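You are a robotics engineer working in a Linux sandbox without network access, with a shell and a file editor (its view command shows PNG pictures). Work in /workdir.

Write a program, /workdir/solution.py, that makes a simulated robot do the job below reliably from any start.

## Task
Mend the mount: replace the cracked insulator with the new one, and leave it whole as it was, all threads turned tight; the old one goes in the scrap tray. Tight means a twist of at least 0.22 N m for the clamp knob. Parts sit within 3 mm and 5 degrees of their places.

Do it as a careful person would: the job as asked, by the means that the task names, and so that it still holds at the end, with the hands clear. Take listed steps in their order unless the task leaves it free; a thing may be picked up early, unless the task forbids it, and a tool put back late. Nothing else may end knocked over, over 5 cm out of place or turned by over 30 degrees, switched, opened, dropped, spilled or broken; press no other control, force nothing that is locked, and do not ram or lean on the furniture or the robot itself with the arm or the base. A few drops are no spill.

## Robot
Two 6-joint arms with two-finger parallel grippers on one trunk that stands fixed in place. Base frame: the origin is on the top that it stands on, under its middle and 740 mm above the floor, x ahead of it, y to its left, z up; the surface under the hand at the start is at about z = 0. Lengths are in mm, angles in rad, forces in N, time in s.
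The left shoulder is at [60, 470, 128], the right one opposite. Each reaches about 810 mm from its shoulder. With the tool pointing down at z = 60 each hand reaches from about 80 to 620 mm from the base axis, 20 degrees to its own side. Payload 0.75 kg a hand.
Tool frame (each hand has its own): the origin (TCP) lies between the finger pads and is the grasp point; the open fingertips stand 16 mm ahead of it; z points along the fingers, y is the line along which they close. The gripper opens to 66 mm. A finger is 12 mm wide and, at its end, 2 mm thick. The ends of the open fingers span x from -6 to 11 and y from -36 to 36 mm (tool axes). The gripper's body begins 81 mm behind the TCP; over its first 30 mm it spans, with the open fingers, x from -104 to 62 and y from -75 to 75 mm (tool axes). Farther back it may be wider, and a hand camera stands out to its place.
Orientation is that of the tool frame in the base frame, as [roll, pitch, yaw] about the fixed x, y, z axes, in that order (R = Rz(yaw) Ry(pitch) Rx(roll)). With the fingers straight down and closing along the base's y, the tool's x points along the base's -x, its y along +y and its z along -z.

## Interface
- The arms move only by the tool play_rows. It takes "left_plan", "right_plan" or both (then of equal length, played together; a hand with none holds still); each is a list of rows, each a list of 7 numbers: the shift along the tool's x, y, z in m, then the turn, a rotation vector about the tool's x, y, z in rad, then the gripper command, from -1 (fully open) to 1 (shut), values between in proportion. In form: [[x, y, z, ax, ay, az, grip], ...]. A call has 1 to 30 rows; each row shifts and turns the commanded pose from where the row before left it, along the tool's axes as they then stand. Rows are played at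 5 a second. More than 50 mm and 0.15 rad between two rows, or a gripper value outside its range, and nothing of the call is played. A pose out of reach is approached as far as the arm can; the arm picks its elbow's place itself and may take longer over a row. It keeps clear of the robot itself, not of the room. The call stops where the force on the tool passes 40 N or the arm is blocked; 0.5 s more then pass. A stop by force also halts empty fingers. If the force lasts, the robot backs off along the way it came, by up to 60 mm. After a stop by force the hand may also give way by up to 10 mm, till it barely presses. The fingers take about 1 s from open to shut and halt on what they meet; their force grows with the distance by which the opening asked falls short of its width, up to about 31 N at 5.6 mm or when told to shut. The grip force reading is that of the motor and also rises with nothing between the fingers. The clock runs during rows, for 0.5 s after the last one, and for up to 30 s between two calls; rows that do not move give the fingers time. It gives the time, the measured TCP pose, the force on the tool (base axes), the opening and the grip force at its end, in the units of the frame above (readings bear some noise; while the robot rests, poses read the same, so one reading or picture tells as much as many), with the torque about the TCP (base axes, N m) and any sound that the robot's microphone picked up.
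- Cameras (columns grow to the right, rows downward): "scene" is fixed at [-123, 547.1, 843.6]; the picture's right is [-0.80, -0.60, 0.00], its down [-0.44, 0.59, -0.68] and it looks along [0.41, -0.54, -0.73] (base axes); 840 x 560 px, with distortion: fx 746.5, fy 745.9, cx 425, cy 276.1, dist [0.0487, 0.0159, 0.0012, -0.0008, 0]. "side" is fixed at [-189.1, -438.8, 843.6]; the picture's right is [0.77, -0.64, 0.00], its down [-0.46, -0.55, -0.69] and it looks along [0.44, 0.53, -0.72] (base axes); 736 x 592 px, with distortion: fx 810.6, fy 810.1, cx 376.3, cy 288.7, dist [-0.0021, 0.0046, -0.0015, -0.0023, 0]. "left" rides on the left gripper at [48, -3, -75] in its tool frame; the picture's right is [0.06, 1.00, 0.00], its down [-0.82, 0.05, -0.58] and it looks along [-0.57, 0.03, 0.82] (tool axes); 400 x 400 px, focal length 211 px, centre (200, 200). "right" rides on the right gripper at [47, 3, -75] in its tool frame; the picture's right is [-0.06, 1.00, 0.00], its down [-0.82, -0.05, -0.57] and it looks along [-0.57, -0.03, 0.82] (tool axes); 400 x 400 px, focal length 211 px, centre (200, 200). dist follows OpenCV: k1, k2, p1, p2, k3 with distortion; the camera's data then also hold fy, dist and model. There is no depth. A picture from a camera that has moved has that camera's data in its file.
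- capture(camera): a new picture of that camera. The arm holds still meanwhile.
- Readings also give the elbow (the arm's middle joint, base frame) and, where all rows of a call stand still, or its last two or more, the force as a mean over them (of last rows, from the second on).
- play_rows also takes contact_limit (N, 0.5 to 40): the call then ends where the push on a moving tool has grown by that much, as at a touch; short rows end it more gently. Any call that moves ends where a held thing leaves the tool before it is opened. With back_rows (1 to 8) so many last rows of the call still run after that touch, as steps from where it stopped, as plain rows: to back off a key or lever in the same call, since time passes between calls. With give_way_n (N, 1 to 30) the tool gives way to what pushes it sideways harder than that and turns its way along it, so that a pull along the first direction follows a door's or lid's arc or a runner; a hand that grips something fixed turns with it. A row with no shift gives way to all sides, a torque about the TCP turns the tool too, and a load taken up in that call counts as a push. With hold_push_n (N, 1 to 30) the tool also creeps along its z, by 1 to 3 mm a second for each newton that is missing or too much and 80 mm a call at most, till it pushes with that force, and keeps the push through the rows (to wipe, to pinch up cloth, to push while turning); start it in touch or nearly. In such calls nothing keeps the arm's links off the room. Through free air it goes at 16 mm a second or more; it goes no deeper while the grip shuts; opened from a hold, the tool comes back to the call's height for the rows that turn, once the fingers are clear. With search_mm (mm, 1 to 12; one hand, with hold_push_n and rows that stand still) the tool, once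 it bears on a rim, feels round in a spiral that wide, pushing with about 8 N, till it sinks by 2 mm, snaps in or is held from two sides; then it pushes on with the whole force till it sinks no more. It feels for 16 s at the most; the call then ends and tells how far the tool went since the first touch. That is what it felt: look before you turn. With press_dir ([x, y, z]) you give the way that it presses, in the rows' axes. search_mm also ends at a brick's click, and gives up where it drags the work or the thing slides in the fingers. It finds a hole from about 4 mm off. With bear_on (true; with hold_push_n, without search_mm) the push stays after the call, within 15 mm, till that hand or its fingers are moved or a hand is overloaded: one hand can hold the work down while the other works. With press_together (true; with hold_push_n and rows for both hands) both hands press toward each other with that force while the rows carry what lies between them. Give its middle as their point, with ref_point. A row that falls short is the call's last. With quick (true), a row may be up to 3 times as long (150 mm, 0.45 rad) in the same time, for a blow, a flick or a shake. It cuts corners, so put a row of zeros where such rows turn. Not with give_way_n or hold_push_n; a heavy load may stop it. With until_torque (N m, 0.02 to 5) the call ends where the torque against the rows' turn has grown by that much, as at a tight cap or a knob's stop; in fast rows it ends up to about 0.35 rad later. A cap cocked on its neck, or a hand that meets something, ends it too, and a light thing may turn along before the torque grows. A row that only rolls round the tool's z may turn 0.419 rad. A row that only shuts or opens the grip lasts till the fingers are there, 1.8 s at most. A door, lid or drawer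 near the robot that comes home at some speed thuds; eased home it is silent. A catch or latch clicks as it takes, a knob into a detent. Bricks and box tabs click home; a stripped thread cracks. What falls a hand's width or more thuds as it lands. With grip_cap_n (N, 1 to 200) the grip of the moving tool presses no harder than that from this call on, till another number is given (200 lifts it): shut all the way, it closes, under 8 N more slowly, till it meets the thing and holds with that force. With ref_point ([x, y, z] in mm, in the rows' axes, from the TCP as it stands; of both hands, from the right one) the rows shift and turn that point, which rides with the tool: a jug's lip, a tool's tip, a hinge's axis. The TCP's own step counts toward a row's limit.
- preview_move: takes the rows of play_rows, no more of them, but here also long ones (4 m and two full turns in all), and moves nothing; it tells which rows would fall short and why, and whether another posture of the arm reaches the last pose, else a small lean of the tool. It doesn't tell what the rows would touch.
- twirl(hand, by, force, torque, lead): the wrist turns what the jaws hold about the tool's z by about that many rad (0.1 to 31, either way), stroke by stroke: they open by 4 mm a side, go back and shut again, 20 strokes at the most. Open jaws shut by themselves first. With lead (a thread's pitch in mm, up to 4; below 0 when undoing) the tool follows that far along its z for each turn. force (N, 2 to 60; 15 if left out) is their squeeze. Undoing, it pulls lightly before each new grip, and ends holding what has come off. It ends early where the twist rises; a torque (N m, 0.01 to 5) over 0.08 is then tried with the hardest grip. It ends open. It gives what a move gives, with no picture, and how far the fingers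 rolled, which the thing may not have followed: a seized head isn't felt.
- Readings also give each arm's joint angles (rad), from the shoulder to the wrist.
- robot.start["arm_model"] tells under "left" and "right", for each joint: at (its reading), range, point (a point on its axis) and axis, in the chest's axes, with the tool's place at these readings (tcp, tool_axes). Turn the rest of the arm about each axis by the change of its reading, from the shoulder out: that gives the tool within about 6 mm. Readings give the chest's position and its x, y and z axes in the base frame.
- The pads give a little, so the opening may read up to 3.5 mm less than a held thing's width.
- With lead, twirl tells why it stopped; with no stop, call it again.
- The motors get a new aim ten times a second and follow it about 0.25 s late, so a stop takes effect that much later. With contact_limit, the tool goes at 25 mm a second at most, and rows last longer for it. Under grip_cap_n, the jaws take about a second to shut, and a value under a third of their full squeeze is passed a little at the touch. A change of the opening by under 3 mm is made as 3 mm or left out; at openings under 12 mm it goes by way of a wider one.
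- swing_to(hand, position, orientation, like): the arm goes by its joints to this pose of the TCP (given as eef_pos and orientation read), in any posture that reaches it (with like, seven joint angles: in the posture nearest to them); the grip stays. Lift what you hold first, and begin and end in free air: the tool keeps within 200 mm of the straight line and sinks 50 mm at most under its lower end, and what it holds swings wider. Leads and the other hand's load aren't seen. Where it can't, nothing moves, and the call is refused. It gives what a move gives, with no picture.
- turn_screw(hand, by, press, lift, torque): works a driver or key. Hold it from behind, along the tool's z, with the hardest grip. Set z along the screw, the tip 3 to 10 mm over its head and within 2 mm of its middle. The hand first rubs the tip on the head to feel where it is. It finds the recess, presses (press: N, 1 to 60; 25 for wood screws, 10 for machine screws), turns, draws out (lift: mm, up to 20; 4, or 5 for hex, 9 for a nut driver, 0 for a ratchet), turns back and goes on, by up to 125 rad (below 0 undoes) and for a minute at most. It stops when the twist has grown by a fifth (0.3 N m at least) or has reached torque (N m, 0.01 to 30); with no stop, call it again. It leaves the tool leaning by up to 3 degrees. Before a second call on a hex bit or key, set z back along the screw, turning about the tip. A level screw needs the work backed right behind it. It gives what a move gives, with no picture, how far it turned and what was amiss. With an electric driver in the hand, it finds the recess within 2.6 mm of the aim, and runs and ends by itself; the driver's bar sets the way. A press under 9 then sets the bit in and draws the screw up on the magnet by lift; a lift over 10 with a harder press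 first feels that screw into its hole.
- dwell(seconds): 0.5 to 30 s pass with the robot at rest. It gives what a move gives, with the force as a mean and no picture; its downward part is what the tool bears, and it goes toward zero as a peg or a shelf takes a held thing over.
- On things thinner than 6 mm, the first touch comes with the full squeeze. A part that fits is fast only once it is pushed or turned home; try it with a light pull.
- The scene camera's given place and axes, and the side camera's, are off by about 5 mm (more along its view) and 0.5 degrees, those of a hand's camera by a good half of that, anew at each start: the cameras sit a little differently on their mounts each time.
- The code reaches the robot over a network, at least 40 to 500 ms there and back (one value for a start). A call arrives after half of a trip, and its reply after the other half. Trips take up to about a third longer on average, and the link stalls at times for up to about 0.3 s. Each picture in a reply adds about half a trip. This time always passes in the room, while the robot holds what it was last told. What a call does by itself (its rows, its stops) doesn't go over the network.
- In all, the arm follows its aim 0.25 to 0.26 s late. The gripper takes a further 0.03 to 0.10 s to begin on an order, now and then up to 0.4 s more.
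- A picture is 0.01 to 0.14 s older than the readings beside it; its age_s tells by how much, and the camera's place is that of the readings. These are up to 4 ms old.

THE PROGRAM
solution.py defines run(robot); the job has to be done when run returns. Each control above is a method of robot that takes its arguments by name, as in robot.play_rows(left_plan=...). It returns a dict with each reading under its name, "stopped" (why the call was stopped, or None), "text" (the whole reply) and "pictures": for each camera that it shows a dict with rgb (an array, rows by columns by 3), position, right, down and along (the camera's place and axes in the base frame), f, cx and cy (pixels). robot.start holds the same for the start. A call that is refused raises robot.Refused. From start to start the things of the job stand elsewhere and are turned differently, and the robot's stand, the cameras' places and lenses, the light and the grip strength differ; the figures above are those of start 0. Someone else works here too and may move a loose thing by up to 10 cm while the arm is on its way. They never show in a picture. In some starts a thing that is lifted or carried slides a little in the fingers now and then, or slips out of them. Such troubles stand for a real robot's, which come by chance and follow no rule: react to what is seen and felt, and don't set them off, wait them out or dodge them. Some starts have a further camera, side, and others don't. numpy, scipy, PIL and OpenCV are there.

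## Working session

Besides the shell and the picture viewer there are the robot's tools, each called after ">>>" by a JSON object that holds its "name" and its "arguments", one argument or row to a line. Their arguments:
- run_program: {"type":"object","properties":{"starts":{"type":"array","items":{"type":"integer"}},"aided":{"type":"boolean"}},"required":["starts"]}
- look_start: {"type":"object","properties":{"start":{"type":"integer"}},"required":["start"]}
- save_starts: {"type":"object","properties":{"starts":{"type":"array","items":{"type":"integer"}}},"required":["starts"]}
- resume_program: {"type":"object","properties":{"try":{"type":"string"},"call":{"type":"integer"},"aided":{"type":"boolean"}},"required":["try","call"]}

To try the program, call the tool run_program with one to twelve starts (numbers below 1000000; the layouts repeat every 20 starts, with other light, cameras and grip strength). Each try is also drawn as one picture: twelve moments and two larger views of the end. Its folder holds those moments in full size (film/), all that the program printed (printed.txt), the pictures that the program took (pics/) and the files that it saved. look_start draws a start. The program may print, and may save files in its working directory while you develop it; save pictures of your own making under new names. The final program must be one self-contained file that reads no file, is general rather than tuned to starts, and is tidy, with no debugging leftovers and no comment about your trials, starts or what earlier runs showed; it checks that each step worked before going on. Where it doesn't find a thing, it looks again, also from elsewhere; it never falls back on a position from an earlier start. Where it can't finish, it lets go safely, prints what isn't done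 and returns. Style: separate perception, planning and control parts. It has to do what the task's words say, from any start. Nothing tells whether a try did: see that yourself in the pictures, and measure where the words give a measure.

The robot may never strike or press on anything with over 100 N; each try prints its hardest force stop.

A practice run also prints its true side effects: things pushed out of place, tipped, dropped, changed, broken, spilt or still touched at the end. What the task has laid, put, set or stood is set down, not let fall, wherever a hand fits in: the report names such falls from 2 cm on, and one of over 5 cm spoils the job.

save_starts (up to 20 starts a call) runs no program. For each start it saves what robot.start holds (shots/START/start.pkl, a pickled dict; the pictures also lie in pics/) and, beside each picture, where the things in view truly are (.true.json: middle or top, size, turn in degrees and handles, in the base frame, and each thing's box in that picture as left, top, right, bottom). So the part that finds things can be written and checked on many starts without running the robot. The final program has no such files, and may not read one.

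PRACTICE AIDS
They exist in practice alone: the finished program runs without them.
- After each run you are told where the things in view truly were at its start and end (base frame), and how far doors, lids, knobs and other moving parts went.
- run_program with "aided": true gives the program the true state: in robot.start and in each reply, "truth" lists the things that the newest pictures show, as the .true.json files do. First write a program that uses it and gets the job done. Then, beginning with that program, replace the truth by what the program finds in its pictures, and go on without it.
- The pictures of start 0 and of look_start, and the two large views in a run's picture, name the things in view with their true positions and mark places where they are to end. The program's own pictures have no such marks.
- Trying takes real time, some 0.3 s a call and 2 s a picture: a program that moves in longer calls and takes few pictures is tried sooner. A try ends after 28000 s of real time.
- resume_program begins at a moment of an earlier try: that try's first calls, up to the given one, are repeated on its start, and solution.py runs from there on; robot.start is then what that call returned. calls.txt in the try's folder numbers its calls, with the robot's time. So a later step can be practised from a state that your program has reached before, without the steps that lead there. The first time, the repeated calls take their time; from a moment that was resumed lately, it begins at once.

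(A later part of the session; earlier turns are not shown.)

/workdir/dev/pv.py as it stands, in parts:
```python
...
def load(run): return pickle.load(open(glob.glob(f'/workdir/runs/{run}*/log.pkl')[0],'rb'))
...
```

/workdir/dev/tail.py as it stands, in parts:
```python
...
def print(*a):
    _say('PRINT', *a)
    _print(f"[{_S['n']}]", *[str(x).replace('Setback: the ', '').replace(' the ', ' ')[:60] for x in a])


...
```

View /workdir/runs/031_start65/film.png

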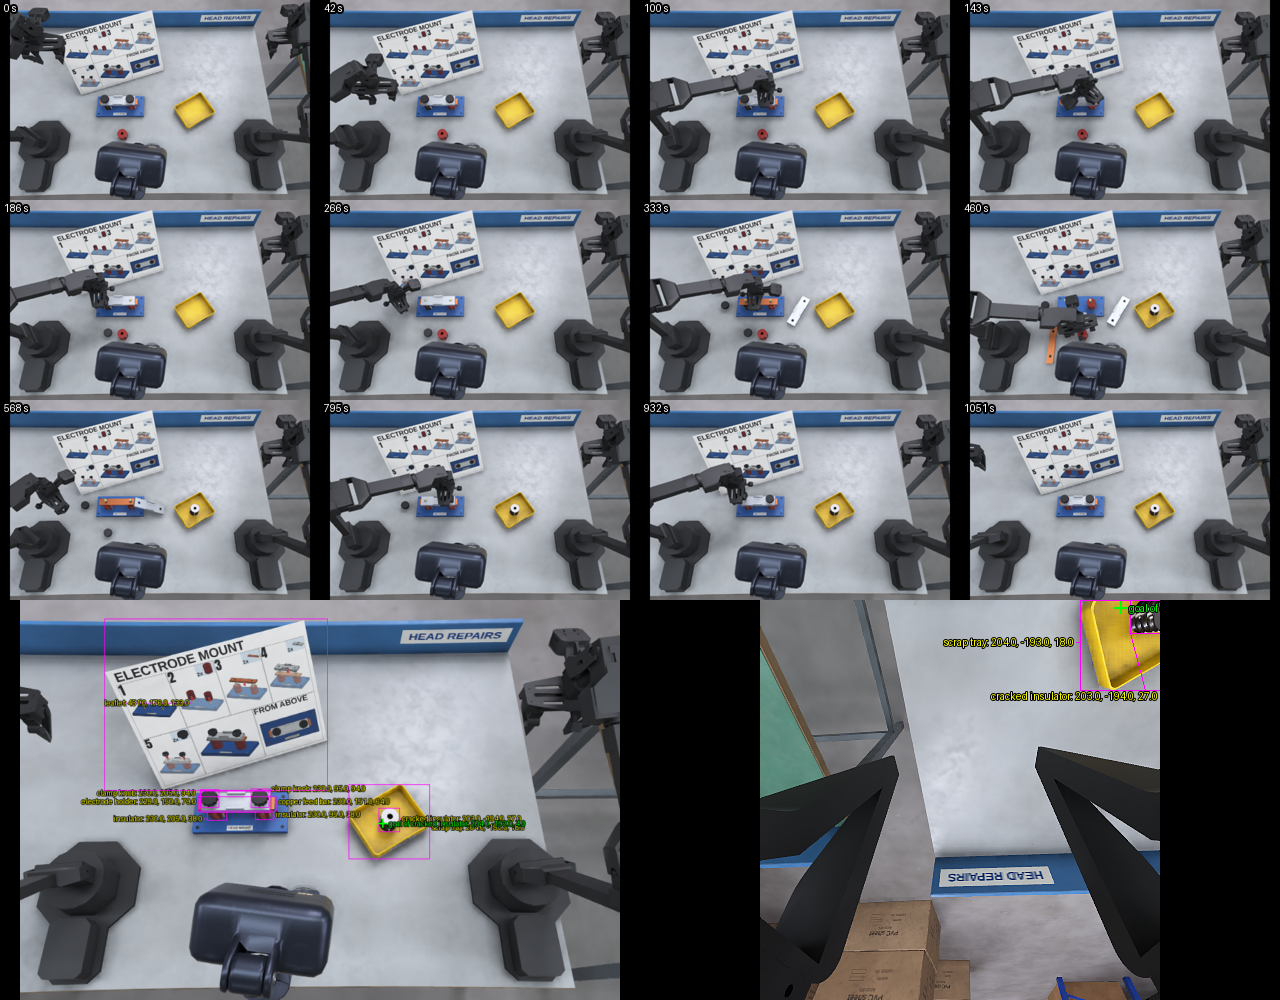

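```bash
cd /workdir; ls runs/031_start60 runs/031_start60/film; head -5 runs/031_start60/calls.txt | cut -c1-200; cat runs/031_start65/printed.txt
```

```text
runs/031_start60:
calls.txt
film
film.png
pics
printed.txt
solution.py

runs/031_start60/film:
00_0s.png
01_25s.png
02_97s.png
03_130s.png
04_163s.png
05_208s.png
06_294s.png
07_367s.png
08_477s.png
09_590s.png
10_812s.png
11_942s.png
1 0.2 s capture
2 3.9 s play_rows
3 4.0 s capture
4 9.4 s play_rows
5 9.5 s capture
Setback: the holder slipped out of the fingers.
The right knob is tight: the wrist read 0.47 N m.
The left knob is tight: the wrist read 0.41 N m.
The mount is mended, and the cracked insulator is in the scrap tray.
```

```bash
cd /workdir; python - <<'EOF'
import cv2,glob,numpy as np
ims=[]
for s in range(60,70):
    f=sorted(glob.glob(f'runs/031_start{s}/film/11_*.png'))[0]
    im=cv2.imread(f); h,w=im.shape[:2]
    im=cv2.resize(im[int(.1*h):int(.8*h),int(.12*w):int(.88*w)],(480,296),interpolation=cv2.INTER_AREA)
    cv2.putText(im,str(s),(5,22),0,.8,(0,0,255),2); ims.append(im)
ims+= [np.zeros_like(ims[0])]*2
cv2.imwrite('v/m.png',np.vstack([np.hstack(ims[k:k+3]) for k in range(0,12,3)]))
EOF
```

```text
(no output)
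```

View /workdir/v/m.png

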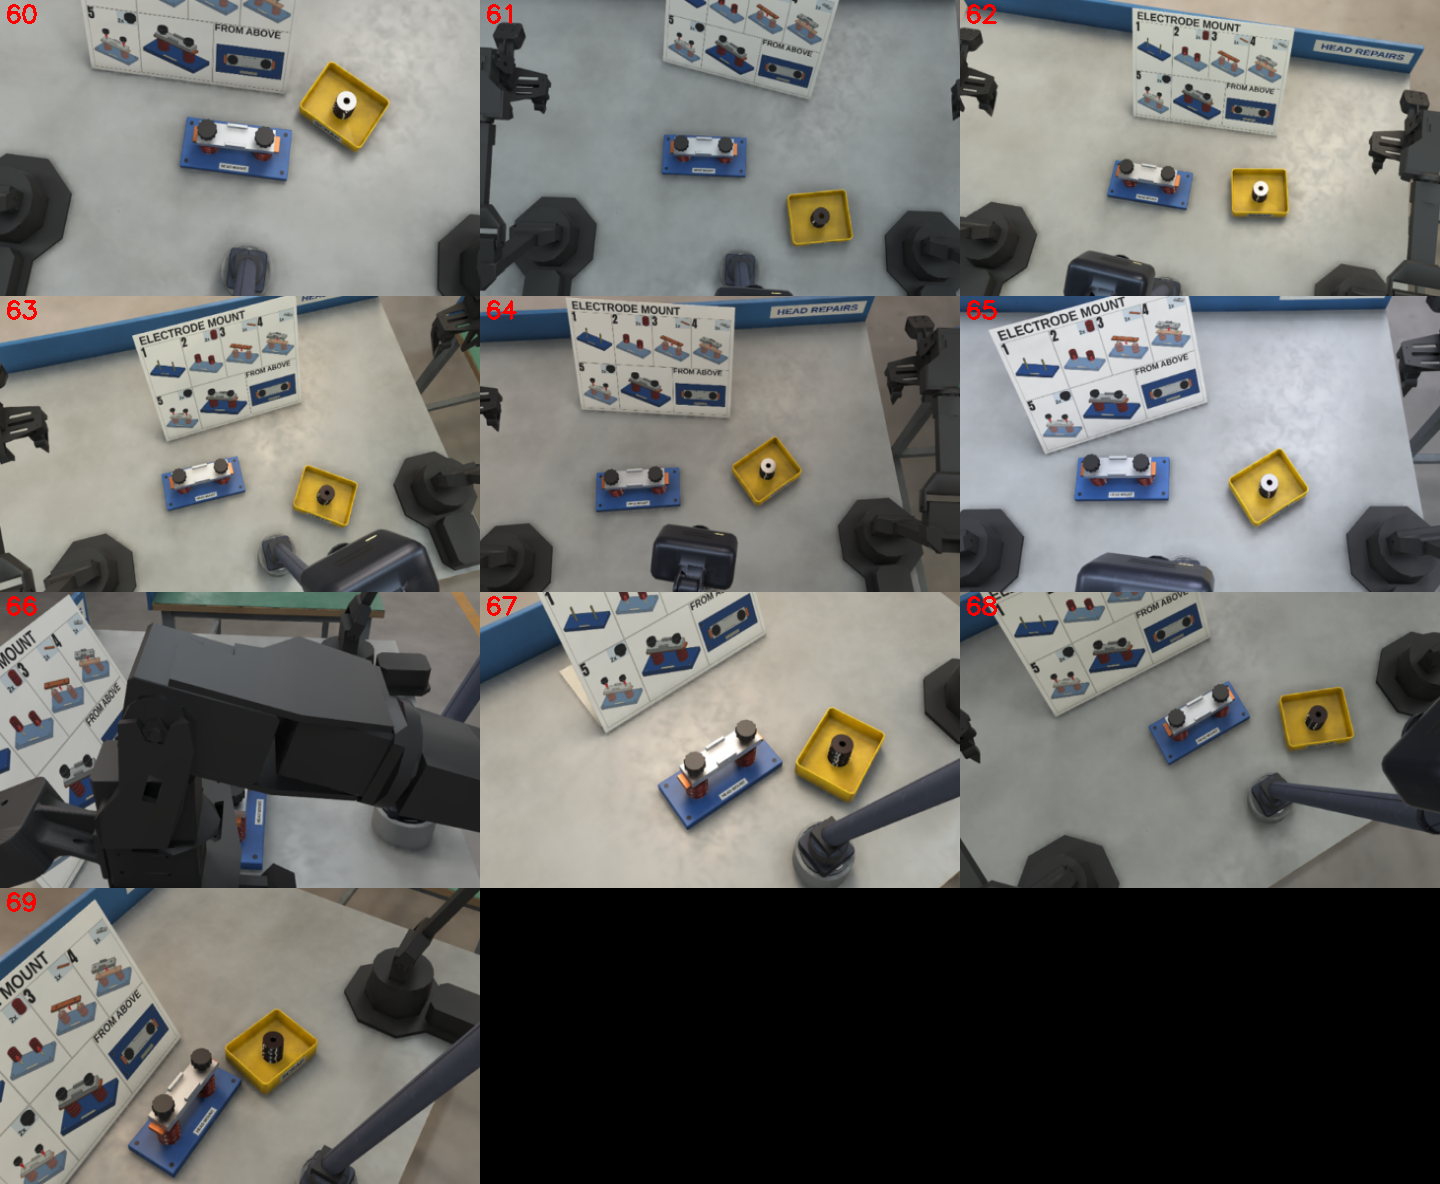

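View /workdir/runs/031_start60/film.png

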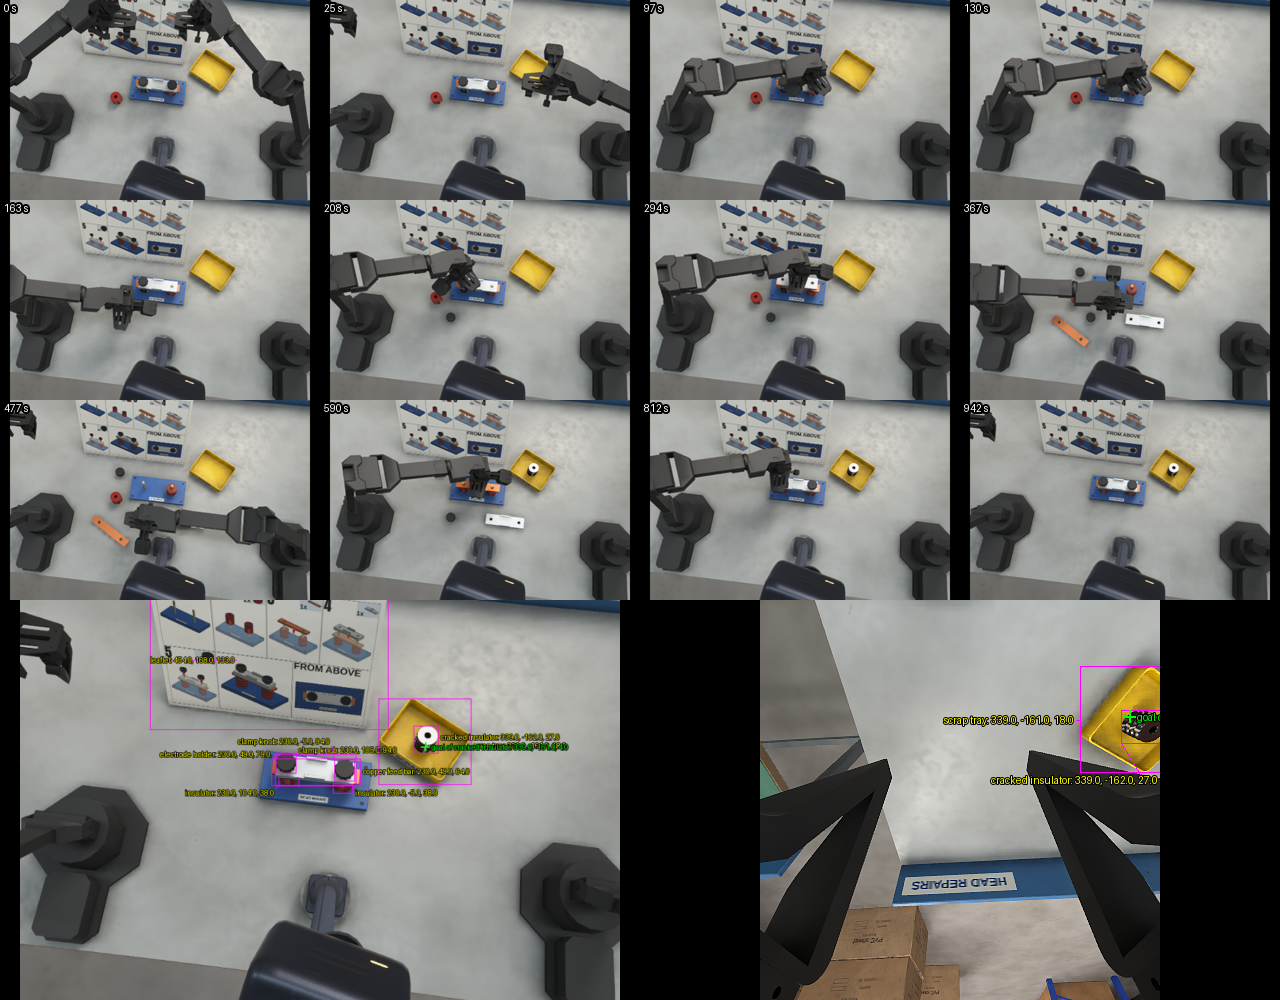

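>>> {"name": "run_program", "arguments": {
  "starts": [70,71,72,73,74,75,76,77,78,79]
}}

```text
start 70: the program ran to its end; ended at 1009 s after 475 calls; force stops 0; side effects: none; picture: runs/032_start70/film.png
truly, at the start (base frame, mm): insulator middle [161.0, 177.0, 23.0], turned 114.0 degrees; insulator middle [280.0, 45.0, 38.0], turned -90.0 degrees; copper feed bar middle [280.0, 100.0, 64.0], turned -90.0 degrees; electrode holder middle [280.0, 100.0, 79.0], turned -90.0 degrees; clamp knob middle [280.0, 155.0, 94.0], turned -90.0 degrees; clamp knob middle [280.0, 45.0, 94.0], turned -90.0 degrees; cracked insulator middle [280.0, 155.0, 38.0], turned -90.0 degrees; scrap tray top [137.0, -99.0, 4.0], turned -79.0 degrees; leaflet middle [591.0, 156.0, 133.0], turned -101.0 degrees
truly, at the end (base frame, mm): insulator middle [279.0, 155.0, 38.0], turned 55.0 degrees; insulator middle [280.0, 45.0, 38.0], turned -90.0 degrees; copper feed bar middle [279.0, 101.0, 64.0], turned -90.0 degrees; electrode holder middle [280.0, 100.0, 79.0], turned -90.0 degrees; clamp knob middle [280.0, 155.0, 94.0], turned 32.0 degrees; clamp knob middle [280.0, 45.0, 94.0], turned 11.0 degrees; cracked insulator middle [136.0, -97.0, 27.0], turned 45.0 degrees; scrap tray top [137.0, -98.0, 4.0], turned -79.0 degrees
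Setback: the feed bar is not where it was.
Setback: the feed bar leaves the fingers less room than it seemed.
The right knob is tight: the wrist read 0.40 N m.
The left knob is tight: the wrist read 0.49 N m.
The mount is mended, and the cracked insulator is in the scrap tray.

start 71: the program ran to its end; ended at 1107 s after 527 calls; force stops 0; side effects: none; picture: runs/032_start71/film.png
truly, at the start (base frame, mm): insulator middle [209.0, 40.0, 23.0], turned -113.0 degrees; insulator middle [280.0, 45.0, 38.0], turned -90.0 degrees; copper feed bar middle [280.0, 100.0, 64.0], turned -90.0 degrees; electrode holder middle [280.0, 100.0, 79.0], turned -90.0 degrees; clamp knob middle [280.0, 155.0, 94.0], turned -90.0 degrees; clamp knob middle [280.0, 45.0, 94.0], turned -90.0 degrees; cracked insulator middle [280.0, 155.0, 38.0], turned -90.0 degrees; scrap tray top [260.0, -155.0, 4.0], turned -93.0 degrees; leaflet middle [504.0, 198.0, 133.0], turned -105.0 degrees; scrap tray middle [260.0, -155.0, 18.0], turned -93.0 degrees
truly, at the end (base frame, mm): insulator middle [280.0, 154.0, 38.0], turned 120.0 degrees; insulator middle [280.0, 45.0, 38.0], turned -90.0 degrees; copper feed bar middle [280.0, 99.0, 64.0], turned -90.0 degrees; electrode holder middle [279.0, 101.0, 79.0], turned -90.0 degrees; clamp knob middle [280.0, 155.0, 94.0], turned 41.0 degrees; clamp knob middle [280.0, 45.0, 94.0], turned -5.0 degrees; cracked insulator middle [261.0, -155.0, 27.0], turned 7.0 degrees; scrap tray top [260.0, -155.0, 4.0], turned -93.0 degrees; leaflet middle [504.0, 198.0, 133.0], turned -105.0 degrees; scrap tray middle [260.0, -155.0, 18.0], turned -93.0 degrees
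Setback: the cracked insulator slipped out of the fingers.
Setback: the cracked insulator is not where it was.
Setback: the new insulator slipped out of the fingers.
The right knob is tight: the wrist read 0.40 N m.
The left knob is tight: the wrist read 0.41 N m.
The mount is mended, and the cracked insulator is in the scrap tray.

start 72: the program ran to its end; ended at 879 s after 453 calls; force stops 0; side effects: none; picture: runs/032_start72/film.png
truly, at the start (base frame, mm): insulator middle [230.0, 204.0, 23.0], turned 124.0 degrees; insulator middle [230.0, -5.0, 38.0], turned -90.0 degrees; copper feed bar middle [230.0, 50.0, 64.0], turned -90.0 degrees; electrode holder middle [230.0, 50.0, 79.0], turned -90.0 degrees; clamp knob middle [230.0, 105.0, 94.0], turned -90.0 degrees; clamp knob middle [230.0, -5.0, 94.0], turned -90.0 degrees; cracked insulator middle [230.0, 105.0, 38.0], turned -90.0 degrees; scrap tray top [85.0, -188.0, 4.0], turned -80.0 degrees; leaflet middle [542.0, 32.0, 133.0], turned -89.0 degrees; scrap tray middle [85.0, -188.0, 18.0], turned -80.0 degrees
truly, at the end (base frame, mm): insulator middle [230.0, 104.0, 38.0], turned 124.0 degrees; insulator middle [230.0, -5.0, 38.0], turned -90.0 degrees; copper feed bar middle [230.0, 50.0, 64.0], turned -90.0 degrees; electrode holder middle [230.0, 49.0, 79.0], turned -90.0 degrees; clamp knob middle [230.0, 105.0, 94.0], turned 11.0 degrees; clamp knob middle [230.0, -5.0, 94.0], turned 9.0 degrees; cracked insulator middle [85.0, -191.0, 27.0], turned 44.0 degrees; scrap tray top [85.0, -187.0, 4.0], turned -80.0 degrees; scrap tray middle [85.0, -187.0, 18.0], turned -80.0 degrees
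The right knob is tight: the wrist read 0.42 N m.
The left knob is tight: the wrist read 0.53 N m.
The mount is mended, and the cracked insulator is in the scrap tray.

start 73: the program ran to its end; ended at 795 s after 401 calls; force stops 0; side effects: none; picture: runs/032_start73/film.png
truly, at the start (base frame, mm): insulator middle [150.0, 115.0, 23.0], turned -133.0 degrees; insulator middle [230.0, -5.0, 38.0], turned -90.0 degrees; copper feed bar middle [230.0, 50.0, 64.0], turned -90.0 degrees; electrode holder middle [230.0, 50.0, 79.0], turned -90.0 degrees; clamp knob middle [230.0, 105.0, 94.0], turned -90.0 degrees; clamp knob middle [230.0, -5.0, 94.0], turned -90.0 degrees; cracked insulator middle [230.0, 105.0, 38.0], turned -90.0 degrees; scrap tray top [162.0, -154.0, 4.0], turned -116.0 degrees; leaflet middle [481.0, -45.0, 133.0], turned -85.0 degrees; scrap tray middle [162.0, -154.0, 18.0], turned -116.0 degrees
truly, at the end (base frame, mm): insulator middle [230.0, 105.0, 38.0], turned -178.0 degrees; insulator middle [230.0, -5.0, 38.0], turned -90.0 degrees; copper feed bar middle [230.0, 49.0, 64.0], turned -90.0 degrees; electrode holder middle [230.0, 49.0, 79.0], turned -90.0 degrees; clamp knob middle [230.0, 105.0, 94.0], turned -3.0 degrees; clamp knob middle [230.0, -5.0, 94.0], turned -14.0 degrees; cracked insulator middle [160.0, -154.0, 27.0], turned 134.0 degrees; scrap tray top [162.0, -154.0, 4.0], turned -116.0 degrees; scrap tray middle [162.0, -154.0, 18.0], turned -116.0 degrees
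The right knob is tight: the wrist read 0.44 N m.
The left knob is tight: the wrist read 0.43 N m.
The mount is mended, and the cracked insulator is in the scrap tray.

start 74: the program ran to its end; ended at 917 s after 450 calls; force stops 0; side effects: none; picture: runs/032_start74/film.png
truly, at the start (base frame, mm): insulator middle [54.0, 194.0, 23.0], turned -74.0 degrees; insulator middle [230.0, -5.0, 38.0], turned -90.0 degrees; copper feed bar middle [230.0, 50.0, 64.0], turned -90.0 degrees; electrode holder middle [230.0, 50.0, 79.0], turned -90.0 degrees; clamp knob middle [230.0, 105.0, 94.0], turned -90.0 degrees; clamp knob middle [230.0, -5.0, 94.0], turned -90.0 degrees; cracked insulator middle [230.0, 105.0, 38.0], turned -90.0 degrees; scrap tray top [189.0, -200.0, 4.0], turned -101.0 degrees; leaflet middle [440.0, -52.0, 133.0], turned -84.0 degrees; scrap tray middle [189.0, -200.0, 18.0], turned -101.0 degrees
truly, at the end (base frame, mm): insulator middle [230.0, 105.0, 38.0], turned -118.0 degrees; insulator middle [230.0, -5.0, 38.0], turned -90.0 degrees; copper feed bar middle [230.0, 49.0, 64.0], turned -90.0 degrees; electrode holder middle [230.0, 49.0, 79.0], turned -90.0 degrees; clamp knob middle [230.0, 105.0, 94.0], turned -27.0 degrees; clamp knob middle [230.0, -5.0, 94.0], turned 11.0 degrees; cracked insulator middle [188.0, -202.0, 27.0], turned -120.0 degrees; scrap tray top [189.0, -200.0, 4.0], turned -101.0 degrees; scrap tray middle [189.0, -200.0, 18.0], turned -101.0 degrees
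Setback: the holder is not where it was.
The right knob is tight: the wrist read 0.40 N m.
The left knob is tight: the wrist read 0.47 N m.
The mount is mended, and the cracked insulator is in the scrap tray.

start 75: the program ran to its end; ended at 1024 s after 473 calls; force stops 0; side effects: none; picture: runs/032_start75/film.png
truly, at the start (base frame, mm): insulator middle [259.0, 218.0, 23.0], turned -23.0 degrees; insulator middle [280.0, -55.0, 38.0], turned -90.0 degrees; copper feed bar middle [280.0, 0.0, 64.0], turned -90.0 degrees; electrode holder middle [280.0, 0.0, 79.0], turned -90.0 degrees; clamp knob middle [280.0, 55.0, 94.0], turned -90.0 degrees; clamp knob middle [280.0, -55.0, 94.0], turned -90.0 degrees; cracked insulator middle [280.0, 55.0, 38.0], turned -90.0 degrees; scrap tray top [299.0, -201.0, 4.0], turned -94.0 degrees; leaflet middle [514.0, -103.0, 133.0], turned -90.0 degrees; scrap tray middle [299.0, -201.0, 18.0], turned -94.0 degrees
truly, at the end (base frame, mm): insulator middle [280.0, 55.0, 38.0], turned -18.0 degrees; insulator middle [280.0, -55.0, 38.0], turned -90.0 degrees; copper feed bar middle [279.0, 0.0, 64.0], turned -90.0 degrees; electrode holder middle [279.0, -1.0, 79.0], turned -90.0 degrees; clamp knob middle [280.0, 55.0, 94.0], turned 2.0 degrees; clamp knob middle [280.0, -55.0, 94.0], turned -45.0 degrees; cracked insulator middle [300.0, -202.0, 27.0], turned 31.0 degrees; scrap tray top [299.0, -200.0, 4.0], turned -94.0 degrees; scrap tray middle [299.0, -200.0, 18.0], turned -94.0 degrees
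Setback: the cracked insulator slipped out of the fingers.
The right knob is tight: the wrist read 0.47 N m.
The left knob is tight: the wrist read 0.43 N m.
The mount is mended, and the cracked insulator is in the scrap tray.

start 76: the program ran to its end; ended at 893 s after 414 calls; force stops 0; side effects: none; picture: runs/032_start76/film.png
truly, at the start (base frame, mm): insulator middle [17.0, 242.0, 23.0], turned -141.0 degrees; insulator middle [180.0, 45.0, 38.0], turned -90.0 degrees; copper feed bar middle [180.0, 100.0, 64.0], turned -90.0 degrees; electrode holder middle [180.0, 100.0, 79.0], turned -90.0 degrees; clamp knob middle [180.0, 155.0, 94.0], turned -90.0 degrees; clamp knob middle [180.0, 45.0, 94.0], turned -90.0 degrees; cracked insulator middle [180.0, 155.0, 38.0], turned -90.0 degrees; scrap tray top [121.0, -241.0, 4.0], turned -63.0 degrees; leaflet middle [462.0, 69.0, 133.0], turned -74.0 degrees; scrap tray middle [121.0, -241.0, 18.0], turned -63.0 degrees
truly, at the end (base frame, mm): insulator middle [181.0, 155.0, 38.0], turned 173.0 degrees; insulator middle [180.0, 45.0, 38.0], turned -90.0 degrees; copper feed bar middle [180.0, 100.0, 64.0], turned -90.0 degrees; electrode holder middle [180.0, 100.0, 79.0], turned -90.0 degrees; clamp knob middle [180.0, 155.0, 94.0], turned 13.0 degrees; clamp knob middle [180.0, 45.0, 94.0], turned -173.0 degrees; cracked insulator middle [121.0, -243.0, 27.0], turned -14.0 degrees; scrap tray top [121.0, -241.0, 4.0], turned -63.0 degrees; scrap tray middle [121.0, -241.0, 18.0], turned -63.0 degrees
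The right knob is tight: the wrist read 0.47 N m.
The left knob is tight: the wrist read 0.41 N m.
The mount is mended, and the cracked insulator is in the scrap tray.

start 77: the program ran to its end; ended at 796 s after 417 calls; force stops 0; side effects: none; picture: runs/032_start77/film.png
truly, at the start (base frame, mm): insulator middle [212.0, 207.0, 23.0], turned -90.0 degrees; insulator middle [230.0, -5.0, 38.0], turned -90.0 degrees; copper feed bar middle [230.0, 50.0, 64.0], turned -90.0 degrees; electrode holder middle [230.0, 50.0, 79.0], turned -90.0 degrees; clamp knob middle [230.0, 105.0, 94.0], turned -90.0 degrees; clamp knob middle [230.0, -5.0, 94.0], turned -90.0 degrees; cracked insulator middle [230.0, 105.0, 38.0], turned -90.0 degrees; scrap tray top [112.0, -220.0, 4.0], turned -78.0 degrees; leaflet middle [434.0, 178.0, 133.0], turned -104.0 degrees; scrap tray middle [112.0, -220.0, 18.0], turned -78.0 degrees
truly, at the end (base frame, mm): insulator middle [231.0, 104.0, 38.0], turned -91.0 degrees; insulator middle [230.0, -5.0, 38.0], turned -90.0 degrees; copper feed bar middle [231.0, 50.0, 64.0], turned -90.0 degrees; electrode holder middle [230.0, 51.0, 79.0], turned -90.0 degrees; clamp knob middle [230.0, 105.0, 94.0], turned -45.0 degrees; clamp knob middle [230.0, -5.0, 94.0], turned -12.0 degrees; cracked insulator middle [114.0, -220.0, 27.0], turned -104.0 degrees; scrap tray top [112.0, -219.0, 4.0], turned -78.0 degrees; leaflet middle [434.0, 178.0, 133.0], turned -104.0 degrees; scrap tray middle [112.0, -219.0, 18.0], turned -78.0 degrees
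The right knob is tight: the wrist read 0.48 N m.
The left knob is tight: the wrist read 0.44 N m.
The mount is mended, and the cracked insulator is in the scrap tray.

start 78: the program ran to its end; ended at 1327 s after 622 calls; force stops 1, the hardest at 40 N; side effects: none; picture: runs/032_start78/film.png
truly, at the start (base frame, mm): insulator middle [240.0, 213.0, 23.0], turned 118.0 degrees; insulator middle [230.0, -5.0, 38.0], turned -90.0 degrees; copper feed bar middle [230.0, 50.0, 64.0], turned -90.0 degrees; electrode holder middle [230.0, 50.0, 79.0], turned -90.0 degrees; clamp knob middle [230.0, 105.0, 94.0], turned -90.0 degrees; clamp knob middle [230.0, -5.0, 94.0], turned -90.0 degrees; cracked insulator middle [230.0, 105.0, 38.0], turned -90.0 degrees; scrap tray top [87.0, -187.0, 4.0], turned -91.0 degrees; leaflet middle [454.0, 107.0, 133.0], turned -90.0 degrees; scrap tray middle [87.0, -187.0, 18.0], turned -91.0 degrees
truly, at the end (base frame, mm): insulator middle [230.0, 105.0, 38.0], turned 117.0 degrees; insulator middle [230.0, -5.0, 38.0], turned -90.0 degrees; copper feed bar middle [230.0, 49.0, 64.0], turned -90.0 degrees; electrode holder middle [231.0, 49.0, 79.0], turned -90.0 degrees; clamp knob middle [230.0, 105.0, 94.0], turned 4.0 degrees; clamp knob middle [230.0, -5.0, 94.0], turned -62.0 degrees; cracked insulator middle [89.0, -185.0, 27.0], turned 91.0 degrees; scrap tray top [87.0, -187.0, 4.0], turned -91.0 degrees; scrap tray middle [87.0, -187.0, 18.0], turned -91.0 degrees
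The right knob is tight: the wrist read 0.45 N m.
Setback: the left knob slipped out of the fingers.
Setback: the left knob slipped out of the fingers.
Setback: the left hand was stopped (stopped in row 9 (left hand): the force on the tool passed its limit at 40 N (the readings are from after the stop); the commanded pose is now the measured one).
The left knob is tight: the wrist read 0.41 N m.
The mount is mended, and the cracked insulator is in the scrap tray.

start 79: the program ran to its end; ended at 956 s after 482 calls; force stops 0; side effects: none; picture: runs/032_start79/film.png
truly, at the start (base frame, mm): insulator middle [181.0, 272.0, 23.0], turned -6.0 degrees; insulator middle [130.0, -5.0, 38.0], turned -90.0 degrees; copper feed bar middle [130.0, 50.0, 64.0], turned -90.0 degrees; electrode holder middle [130.0, 50.0, 79.0], turned -90.0 degrees; clamp knob middle [130.0, 105.0, 94.0], turned -90.0 degrees; clamp knob middle [130.0, -5.0, 94.0], turned -90.0 degrees; cracked insulator middle [130.0, 105.0, 38.0], turned -90.0 degrees; scrap tray top [36.0, -259.0, 4.0], turned -72.0 degrees
truly, at the end (base frame, mm): insulator middle [130.0, 104.0, 38.0], turned 10.0 degrees; insulator middle [130.0, -5.0, 38.0], turned -90.0 degrees; copper feed bar middle [131.0, 49.0, 64.0], turned -90.0 degrees; electrode holder middle [130.0, 49.0, 79.0], turned -89.0 degrees; clamp knob middle [130.0, 105.0, 94.0], turned -15.0 degrees; clamp knob middle [130.0, -5.0, 94.0], turned -80.0 degrees; cracked insulator middle [35.0, -262.0, 27.0], turned -46.0 degrees; scrap tray top [36.0, -259.0, 4.0], turned -72.0 degrees; scrap tray middle [36.0, -259.0, 18.0], turned -72.0 degrees
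Setback: the cracked insulator is not where it was.
The right knob is tight: the wrist read 0.41 N m.
The left knob is tight: the wrist read 0.44 N m.
The mount is mended, and the cracked insulator is in the scrap tray.
```

```bash
cd /workdir; awk '{printf "%s:%s%s ", $1,$2,($4=="capture"?"C":"")} END{print ""}' runs/032_start78/calls.txt | cut -d' ' -f375-560; ls runs/032_start78/pics | grep png | tail -75 | tr '\n' ' '; ls runs/032_start78/film
```

```text
375:747.1 376:749.6 377:751.1 378:758.6 379:760.6 380:762.1 381:765.6 382:767.1 383:773.8 384:775.7 385:777.2 386:780.7 387:783.1 388:785.6 389:787.1 390:793.3 391:794.6 392:795.9 393:797.4 394:799.3 395:800.4 396:800.6C 397:804.4 398:805.5 399:805.7C 400:807.7 401:809.8 402:810.0C 403:812.7 404:814.2 405:815.9 406:816.1C 407:817.6 408:823.1 409:824.2 410:824.4C 411:826.3 412:828.8 413:831.2 414:833.7 415:833.9C 416:836.5 417:839.0 418:841.5 419:844.0 420:846.5 421:849.0 422:849.1C 423:851.8 424:854.3 425:856.8 426:859.3 427:861.8 428:864.2 429:864.4C 430:867.1 431:869.6 432:872.1 433:874.5 434:877.0 435:879.5 436:879.7C 437:881.3 438:881.5C 439:884.1 440:886.6 441:886.8C 442:889.5 443:891.9 444:894.4 445:896.9 446:898.6 447:899.7 448:901.2 449:906.6 450:906.8C 451:912.1 452:912.3C 453:914.1 454:915.6 455:919.1 456:920.4 457:921.7 458:923.4 459:924.5 460:926.0 461:927.5 462:932.7 463:932.9C 464:948.2 465:948.4C 466:952.2 467:952.4C 468:984.2 469:984.4C 470:1003.1 471:1003.3C 472:1007.1 473:1007.3C 474:1017.6 475:1018.7 476:1019.0C 477:1020.8 478:1022.9 479:1023.1C 480:1025.7 481:1028.2 482:1029.6 483:1031.3 484:1031.5C 485:1038.3 486:1038.5C 487:1042.2 488:1044.7 489:1045.8 490:1047.2 491:1049.5 492:1049.7C 493:1051.3 494:1058.0 495:1059.1 496:1059.2C 497:1061.1 498:1063.2 499:1063.3C 500:1066.0 501:1068.5 502:1070.0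 503:1071.7 504:1071.8C 505:1074.8 506:1076.0 507:1076.2C 508:1079.5 509:1081.0 510:1084.0 511:1085.1 512:1086.6 513:1088.7 514:1088.9C 515:1091.2 516:1091.3C 517:1093.5 518:1095.6 519:1095.8C 520:1097.0 521:1099.5 522:1102.0 523:1103.5 524:1105.2 525:1105.4C 526:1108.9 527:1110.0 528:1110.2C 529:1113.4 530:1115.9 531:1117.0 532:1118.5 533:1120.4 534:1120.6C 535:1123.5 536:1124.6 537:1124.8C 538:1127.0 539:1128.2 540:1130.3 541:1130.5C 542:1133.1 543:1135.6 544:1137.1 545:1138.8 546:1139.0C 547:1145.5 548:1146.6 549:1146.8C 550:1148.6 551:1148.8C 552:1151.4 553:1154.4 554:1155.5 555:1157.0 556:1158.2 557:1158.3C 558:1160.0 559:1162.5 560:1165.0
291_left.png 293_left.png 299_left.png 301_left.png 303_left.png 307_left.png 311_left.png 315_left.png 322_left.png 325_left.png 327_left.png 333_left.png 335_left.png 339_left.png 343_left.png 346_left.png 350_left.png 354_left.png 356_left.png 362_left.png 365_left.png 368_left.png 373_left.png 376_left.png 383_left.png 385_left.png 392_left.png 396_left.png 398_left.png 443_left.png 446_left.png 449_left.png 454_left.png 458_left.png 463_left.png 470_left.png 478_left.png 485_left.png 487_left.png 490_left.png 500_left.png 502_left.png 513_left.png 515_left.png 517_left.png 520_left.png 522_left.png 524_left.png 527_left.png 530_left.png 535_left.png 538_left.png 544_left.png 548_left.png 551_left.png 556_left.png 559_left.png 566_left.png 568_left.png 572_left.png 578_left.png 581_left.png 587_left.png 590_left.png 594_left.png 599_left.png 602_left.png 604_left.png 611_left.png 617_left.png 624_left.png 628_left.png 630_left.png 674_left.png 677_right.png 00_0s.png
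01_41s.png
02_100s.png
03_147s.png
04_210s.png
05_292s.png
06_450s.png
07_623s.png
08_816s.png
09_984s.png
10_1151s.png
11_1327s.png
```

```bash
cd /workdir; cat > dev/mont.py <<'EOF'
import cv2,sys,numpy as np,glob,json
run=sys.argv[1]; c=int(sys.argv[2]); sz=int(sys.argv[3]); ims=[]
for n in sys.argv[4:]:
    f=glob.glob(f'/workdir/runs/{run}/pics/{int(n):03d}_*.png')[0]
    im=cv2.resize(cv2.imread(f),(sz,sz),interpolation=cv2.INTER_AREA); cv2.putText(im,n,(5,20),0,.7,(0,0,255),2); ims.append(im)
    j=json.load(open(f[:-3]+'json')); print(n,np.round(j.get('position',0)),end='; ')
ims+=[np.zeros_like(ims[0])]*(-len(ims)%c)
cv2.imwrite('/workdir/v/m.png',np.vstack([np.hstack(ims[k:k+c]) for k in range(0,len(ims),c)]))
EOF
python dev/mont.py 032_start78 5 280 446 449 454 458 463 470 478 485 487 490 500 502 513 515 517 520 522 524 527 530
```

```text
446 [156. 267. 144.]; 449 [157. 265. 100.]; 454 [156. 264. 124.]; 458 [235.  53. 220.]; 463 [234.  55. 194.]; 470 [233.  55. 194.]; 478 [235.  54. 199.]; 485 [236.  51. 202.]; 487 [235.  51. 202.]; 490 [233.  51. 201.]; 500 [146. 272. 272.]; 502 [270.  74. 220.]; 513 [144. 268. 276.]; 515 [144. 206. 301.]; 517 [146. -36. 299.]; 520 [ 81. -14. 279.]; 522 [165. 374. 231.]; 524 [216. 134. 238.]; 527 [272. 276. 154.]; 530 [270. 277. 108.]; 
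```

View /workdir/v/m.png

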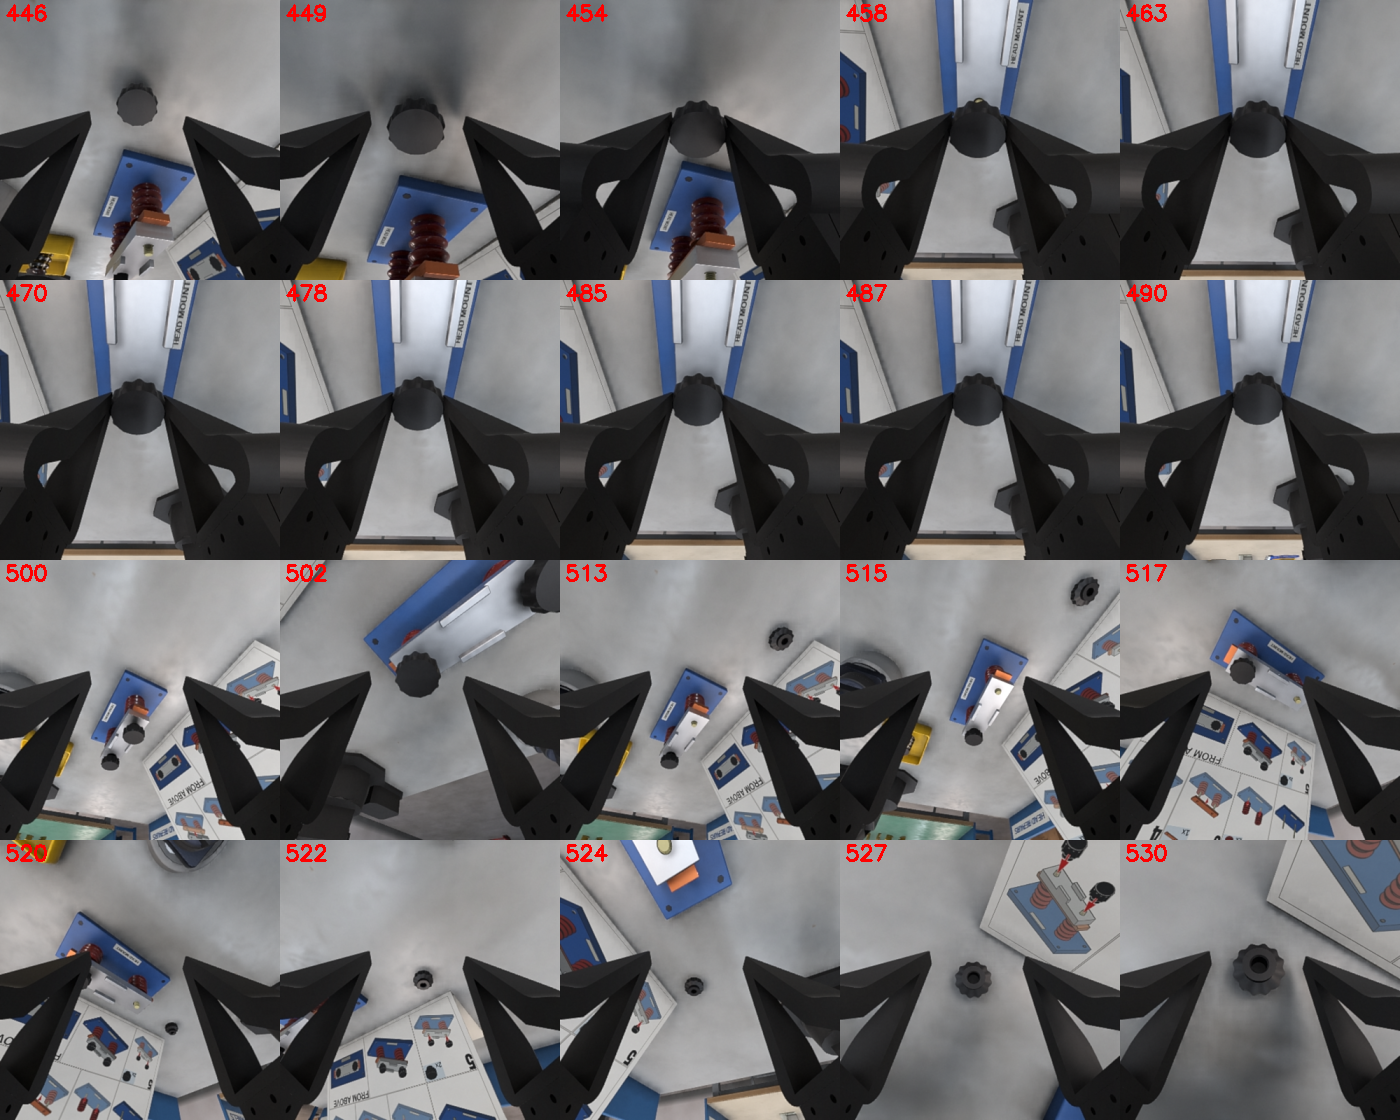

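```bash
cd /workdir; python dev/mont.py 032_start78 6 230 535 538 544 548 551 556 559 566 568 572 578 581 587 590 594 599 602 604; grep -v "play_rows$\|capture$" runs/032_start78/calls.txt | head
```

```text
535 [272. 277. 129.]; 538 [212. 230. 116.]; 544 [214. 232. 103.]; 548 [354. 324. 141.]; 551 [354. 324.  96.]; 556 [354. 324. 117.]; 559 [299. 293. 183.]; 566 [300. 292. 171.]; 568 [349. 317. 148.]; 572 [347. 316.  98.]; 578 [342. 314. 129.]; 581 [267. 286. 174.]; 587 [270. 287. 159.]; 590 [306. 341. 144.]; 594 [307. 340.  99.]; 599 [308. 340. 124.]; 602 [232.  53. 221.]; 604 [234.  54. 193.]; 
```

View /workdir/v/m.png

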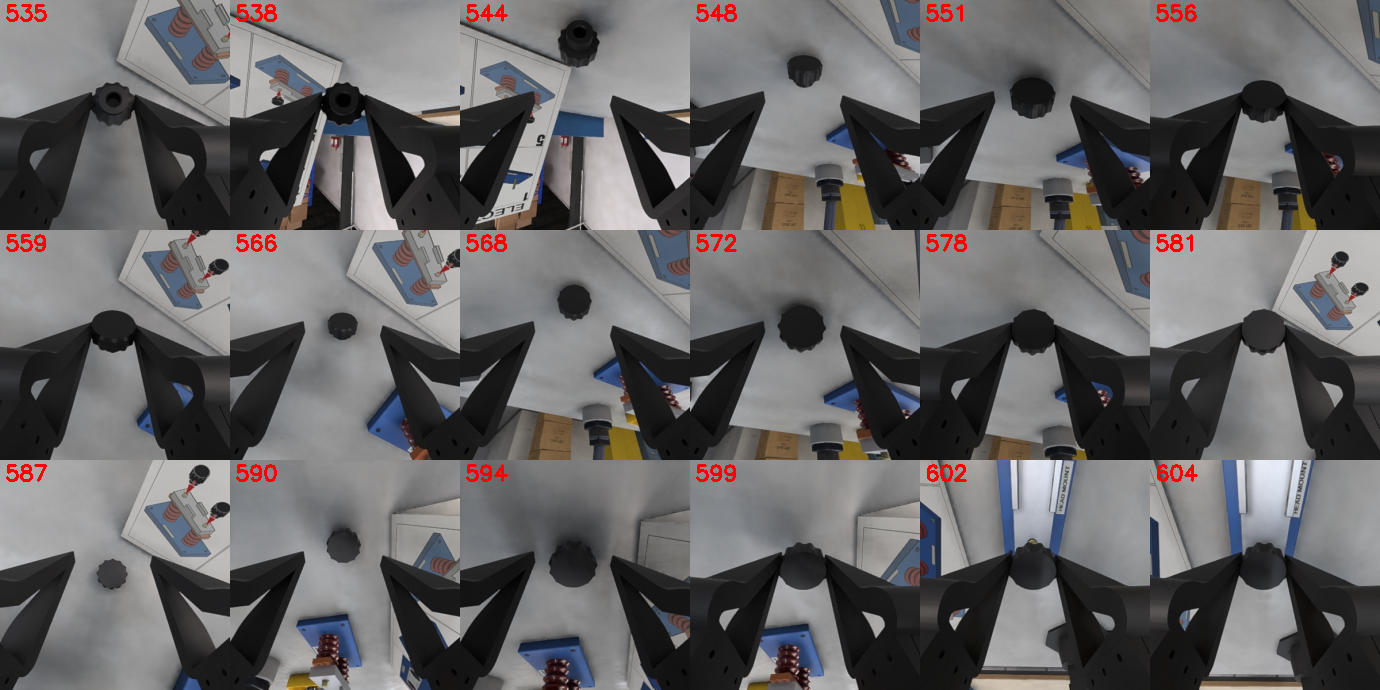

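```bash
cd /workdir; python - <<'EOF'
import glob,json,numpy as np
calls=[l.split() for l in open('runs/032_start78/calls.txt')]
pics=sorted(glob.glob('runs/032_start78/pics/*.png'),key=lambda f:int(f.split('/')[-1].split('_')[0]))
pics=[p for p in pics if not p.split('/')[-1].startswith('000')]
caps=[c for c in calls if c[3]=='capture']
print(len(caps),len(pics)); 
m={c[0]:p for c,p in zip(caps[::-1],pics[::-1])}
last=0; out=[]
for c in calls:
    t=float(c[1])
    if 390<=int(c[0])<=475 or 545<=int(c[0])<=580:
        if c[0] in m:
            j=json.load(open(m[c[0]][:-3]+'json')); out.append(f"\n{c[0]} PIC {m[c[0]].split('/')[-1][:3]} {np.round(j['position'],1)} ")
        else: out.append(f"{t-last:.1f} ")
    last=t
print(''.join(out))
EOF
```

```text
122 122
6.2 1.3 1.3 1.5 1.9 1.1 
396 PIC 443 [262.5  24.8 219.1] 3.8 1.1 
399 PIC 446 [156.5 266.9 144.4] 2.0 2.1 
402 PIC 449 [157.4 265.3 100.1] 2.7 1.5 1.7 
406 PIC 454 [156.1 264.4 123.5] 1.5 5.5 1.1 
410 PIC 458 [234.9  52.7 219.6] 1.9 2.5 2.4 2.5 
415 PIC 463 [234.2  55.4 194.4] 2.6 2.5 2.5 2.5 2.5 2.5 
422 PIC 470 [233.3  54.7 193.5] 2.7 2.5 2.5 2.5 2.5 2.4 
429 PIC 478 [235.2  53.6 198.9] 2.7 2.5 2.5 2.4 2.5 2.5 
436 PIC 485 [235.7  51.  202. ] 1.6 
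438 PIC 487 [235.4  50.9 201.9] 2.6 2.5 
441 PIC 490 [233.3  50.9 200.7] 2.7 2.4 2.5 2.5 1.7 1.1 1.5 5.4 
450 PIC 500 [145.7 272.5 272.4] 5.3 
452 PIC 502 [269.6  74.1 219.7] 1.8 1.5 3.5 1.3 1.3 1.7 1.1 1.5 1.5 5.2 
463 PIC 513 [143.9 268.  276. ] 15.3 
465 PIC 515 [143.8 206.  301.1] 3.8 
467 PIC 517 [146.3 -36.5 299.1] 31.8 
469 PIC 520 [ 80.8 -13.7 279.2] 18.7 
471 PIC 522 [165.2 374.4 231.4] 3.8 
473 PIC 524 [216.5 134.5 238.3] 10.3 1.1 1.7 
546 PIC 599 [307.5 339.9 123.7] 6.5 1.1 
549 PIC 602 [231.5  53.3 221.3] 1.8 
551 PIC 604 [233.7  54.3 193.4] 2.6 3.0 1.1 1.5 1.2 
557 PIC 611 [233.6  55.3 218. ] 1.7 2.5 2.5 2.5 2.5 
563 PIC 617 [234.   54.  195.4] 2.7 2.6 2.5 2.5 2.5 2.5 
570 PIC 624 [232.9  54.  197.9] 2.7 2.5 2.4 
574 PIC 628 [233.   51.9 198.7] 1.7 
576 PIC 630 [232.7  52.  197.4] 5.2 1.3 1.0 1.5 
```

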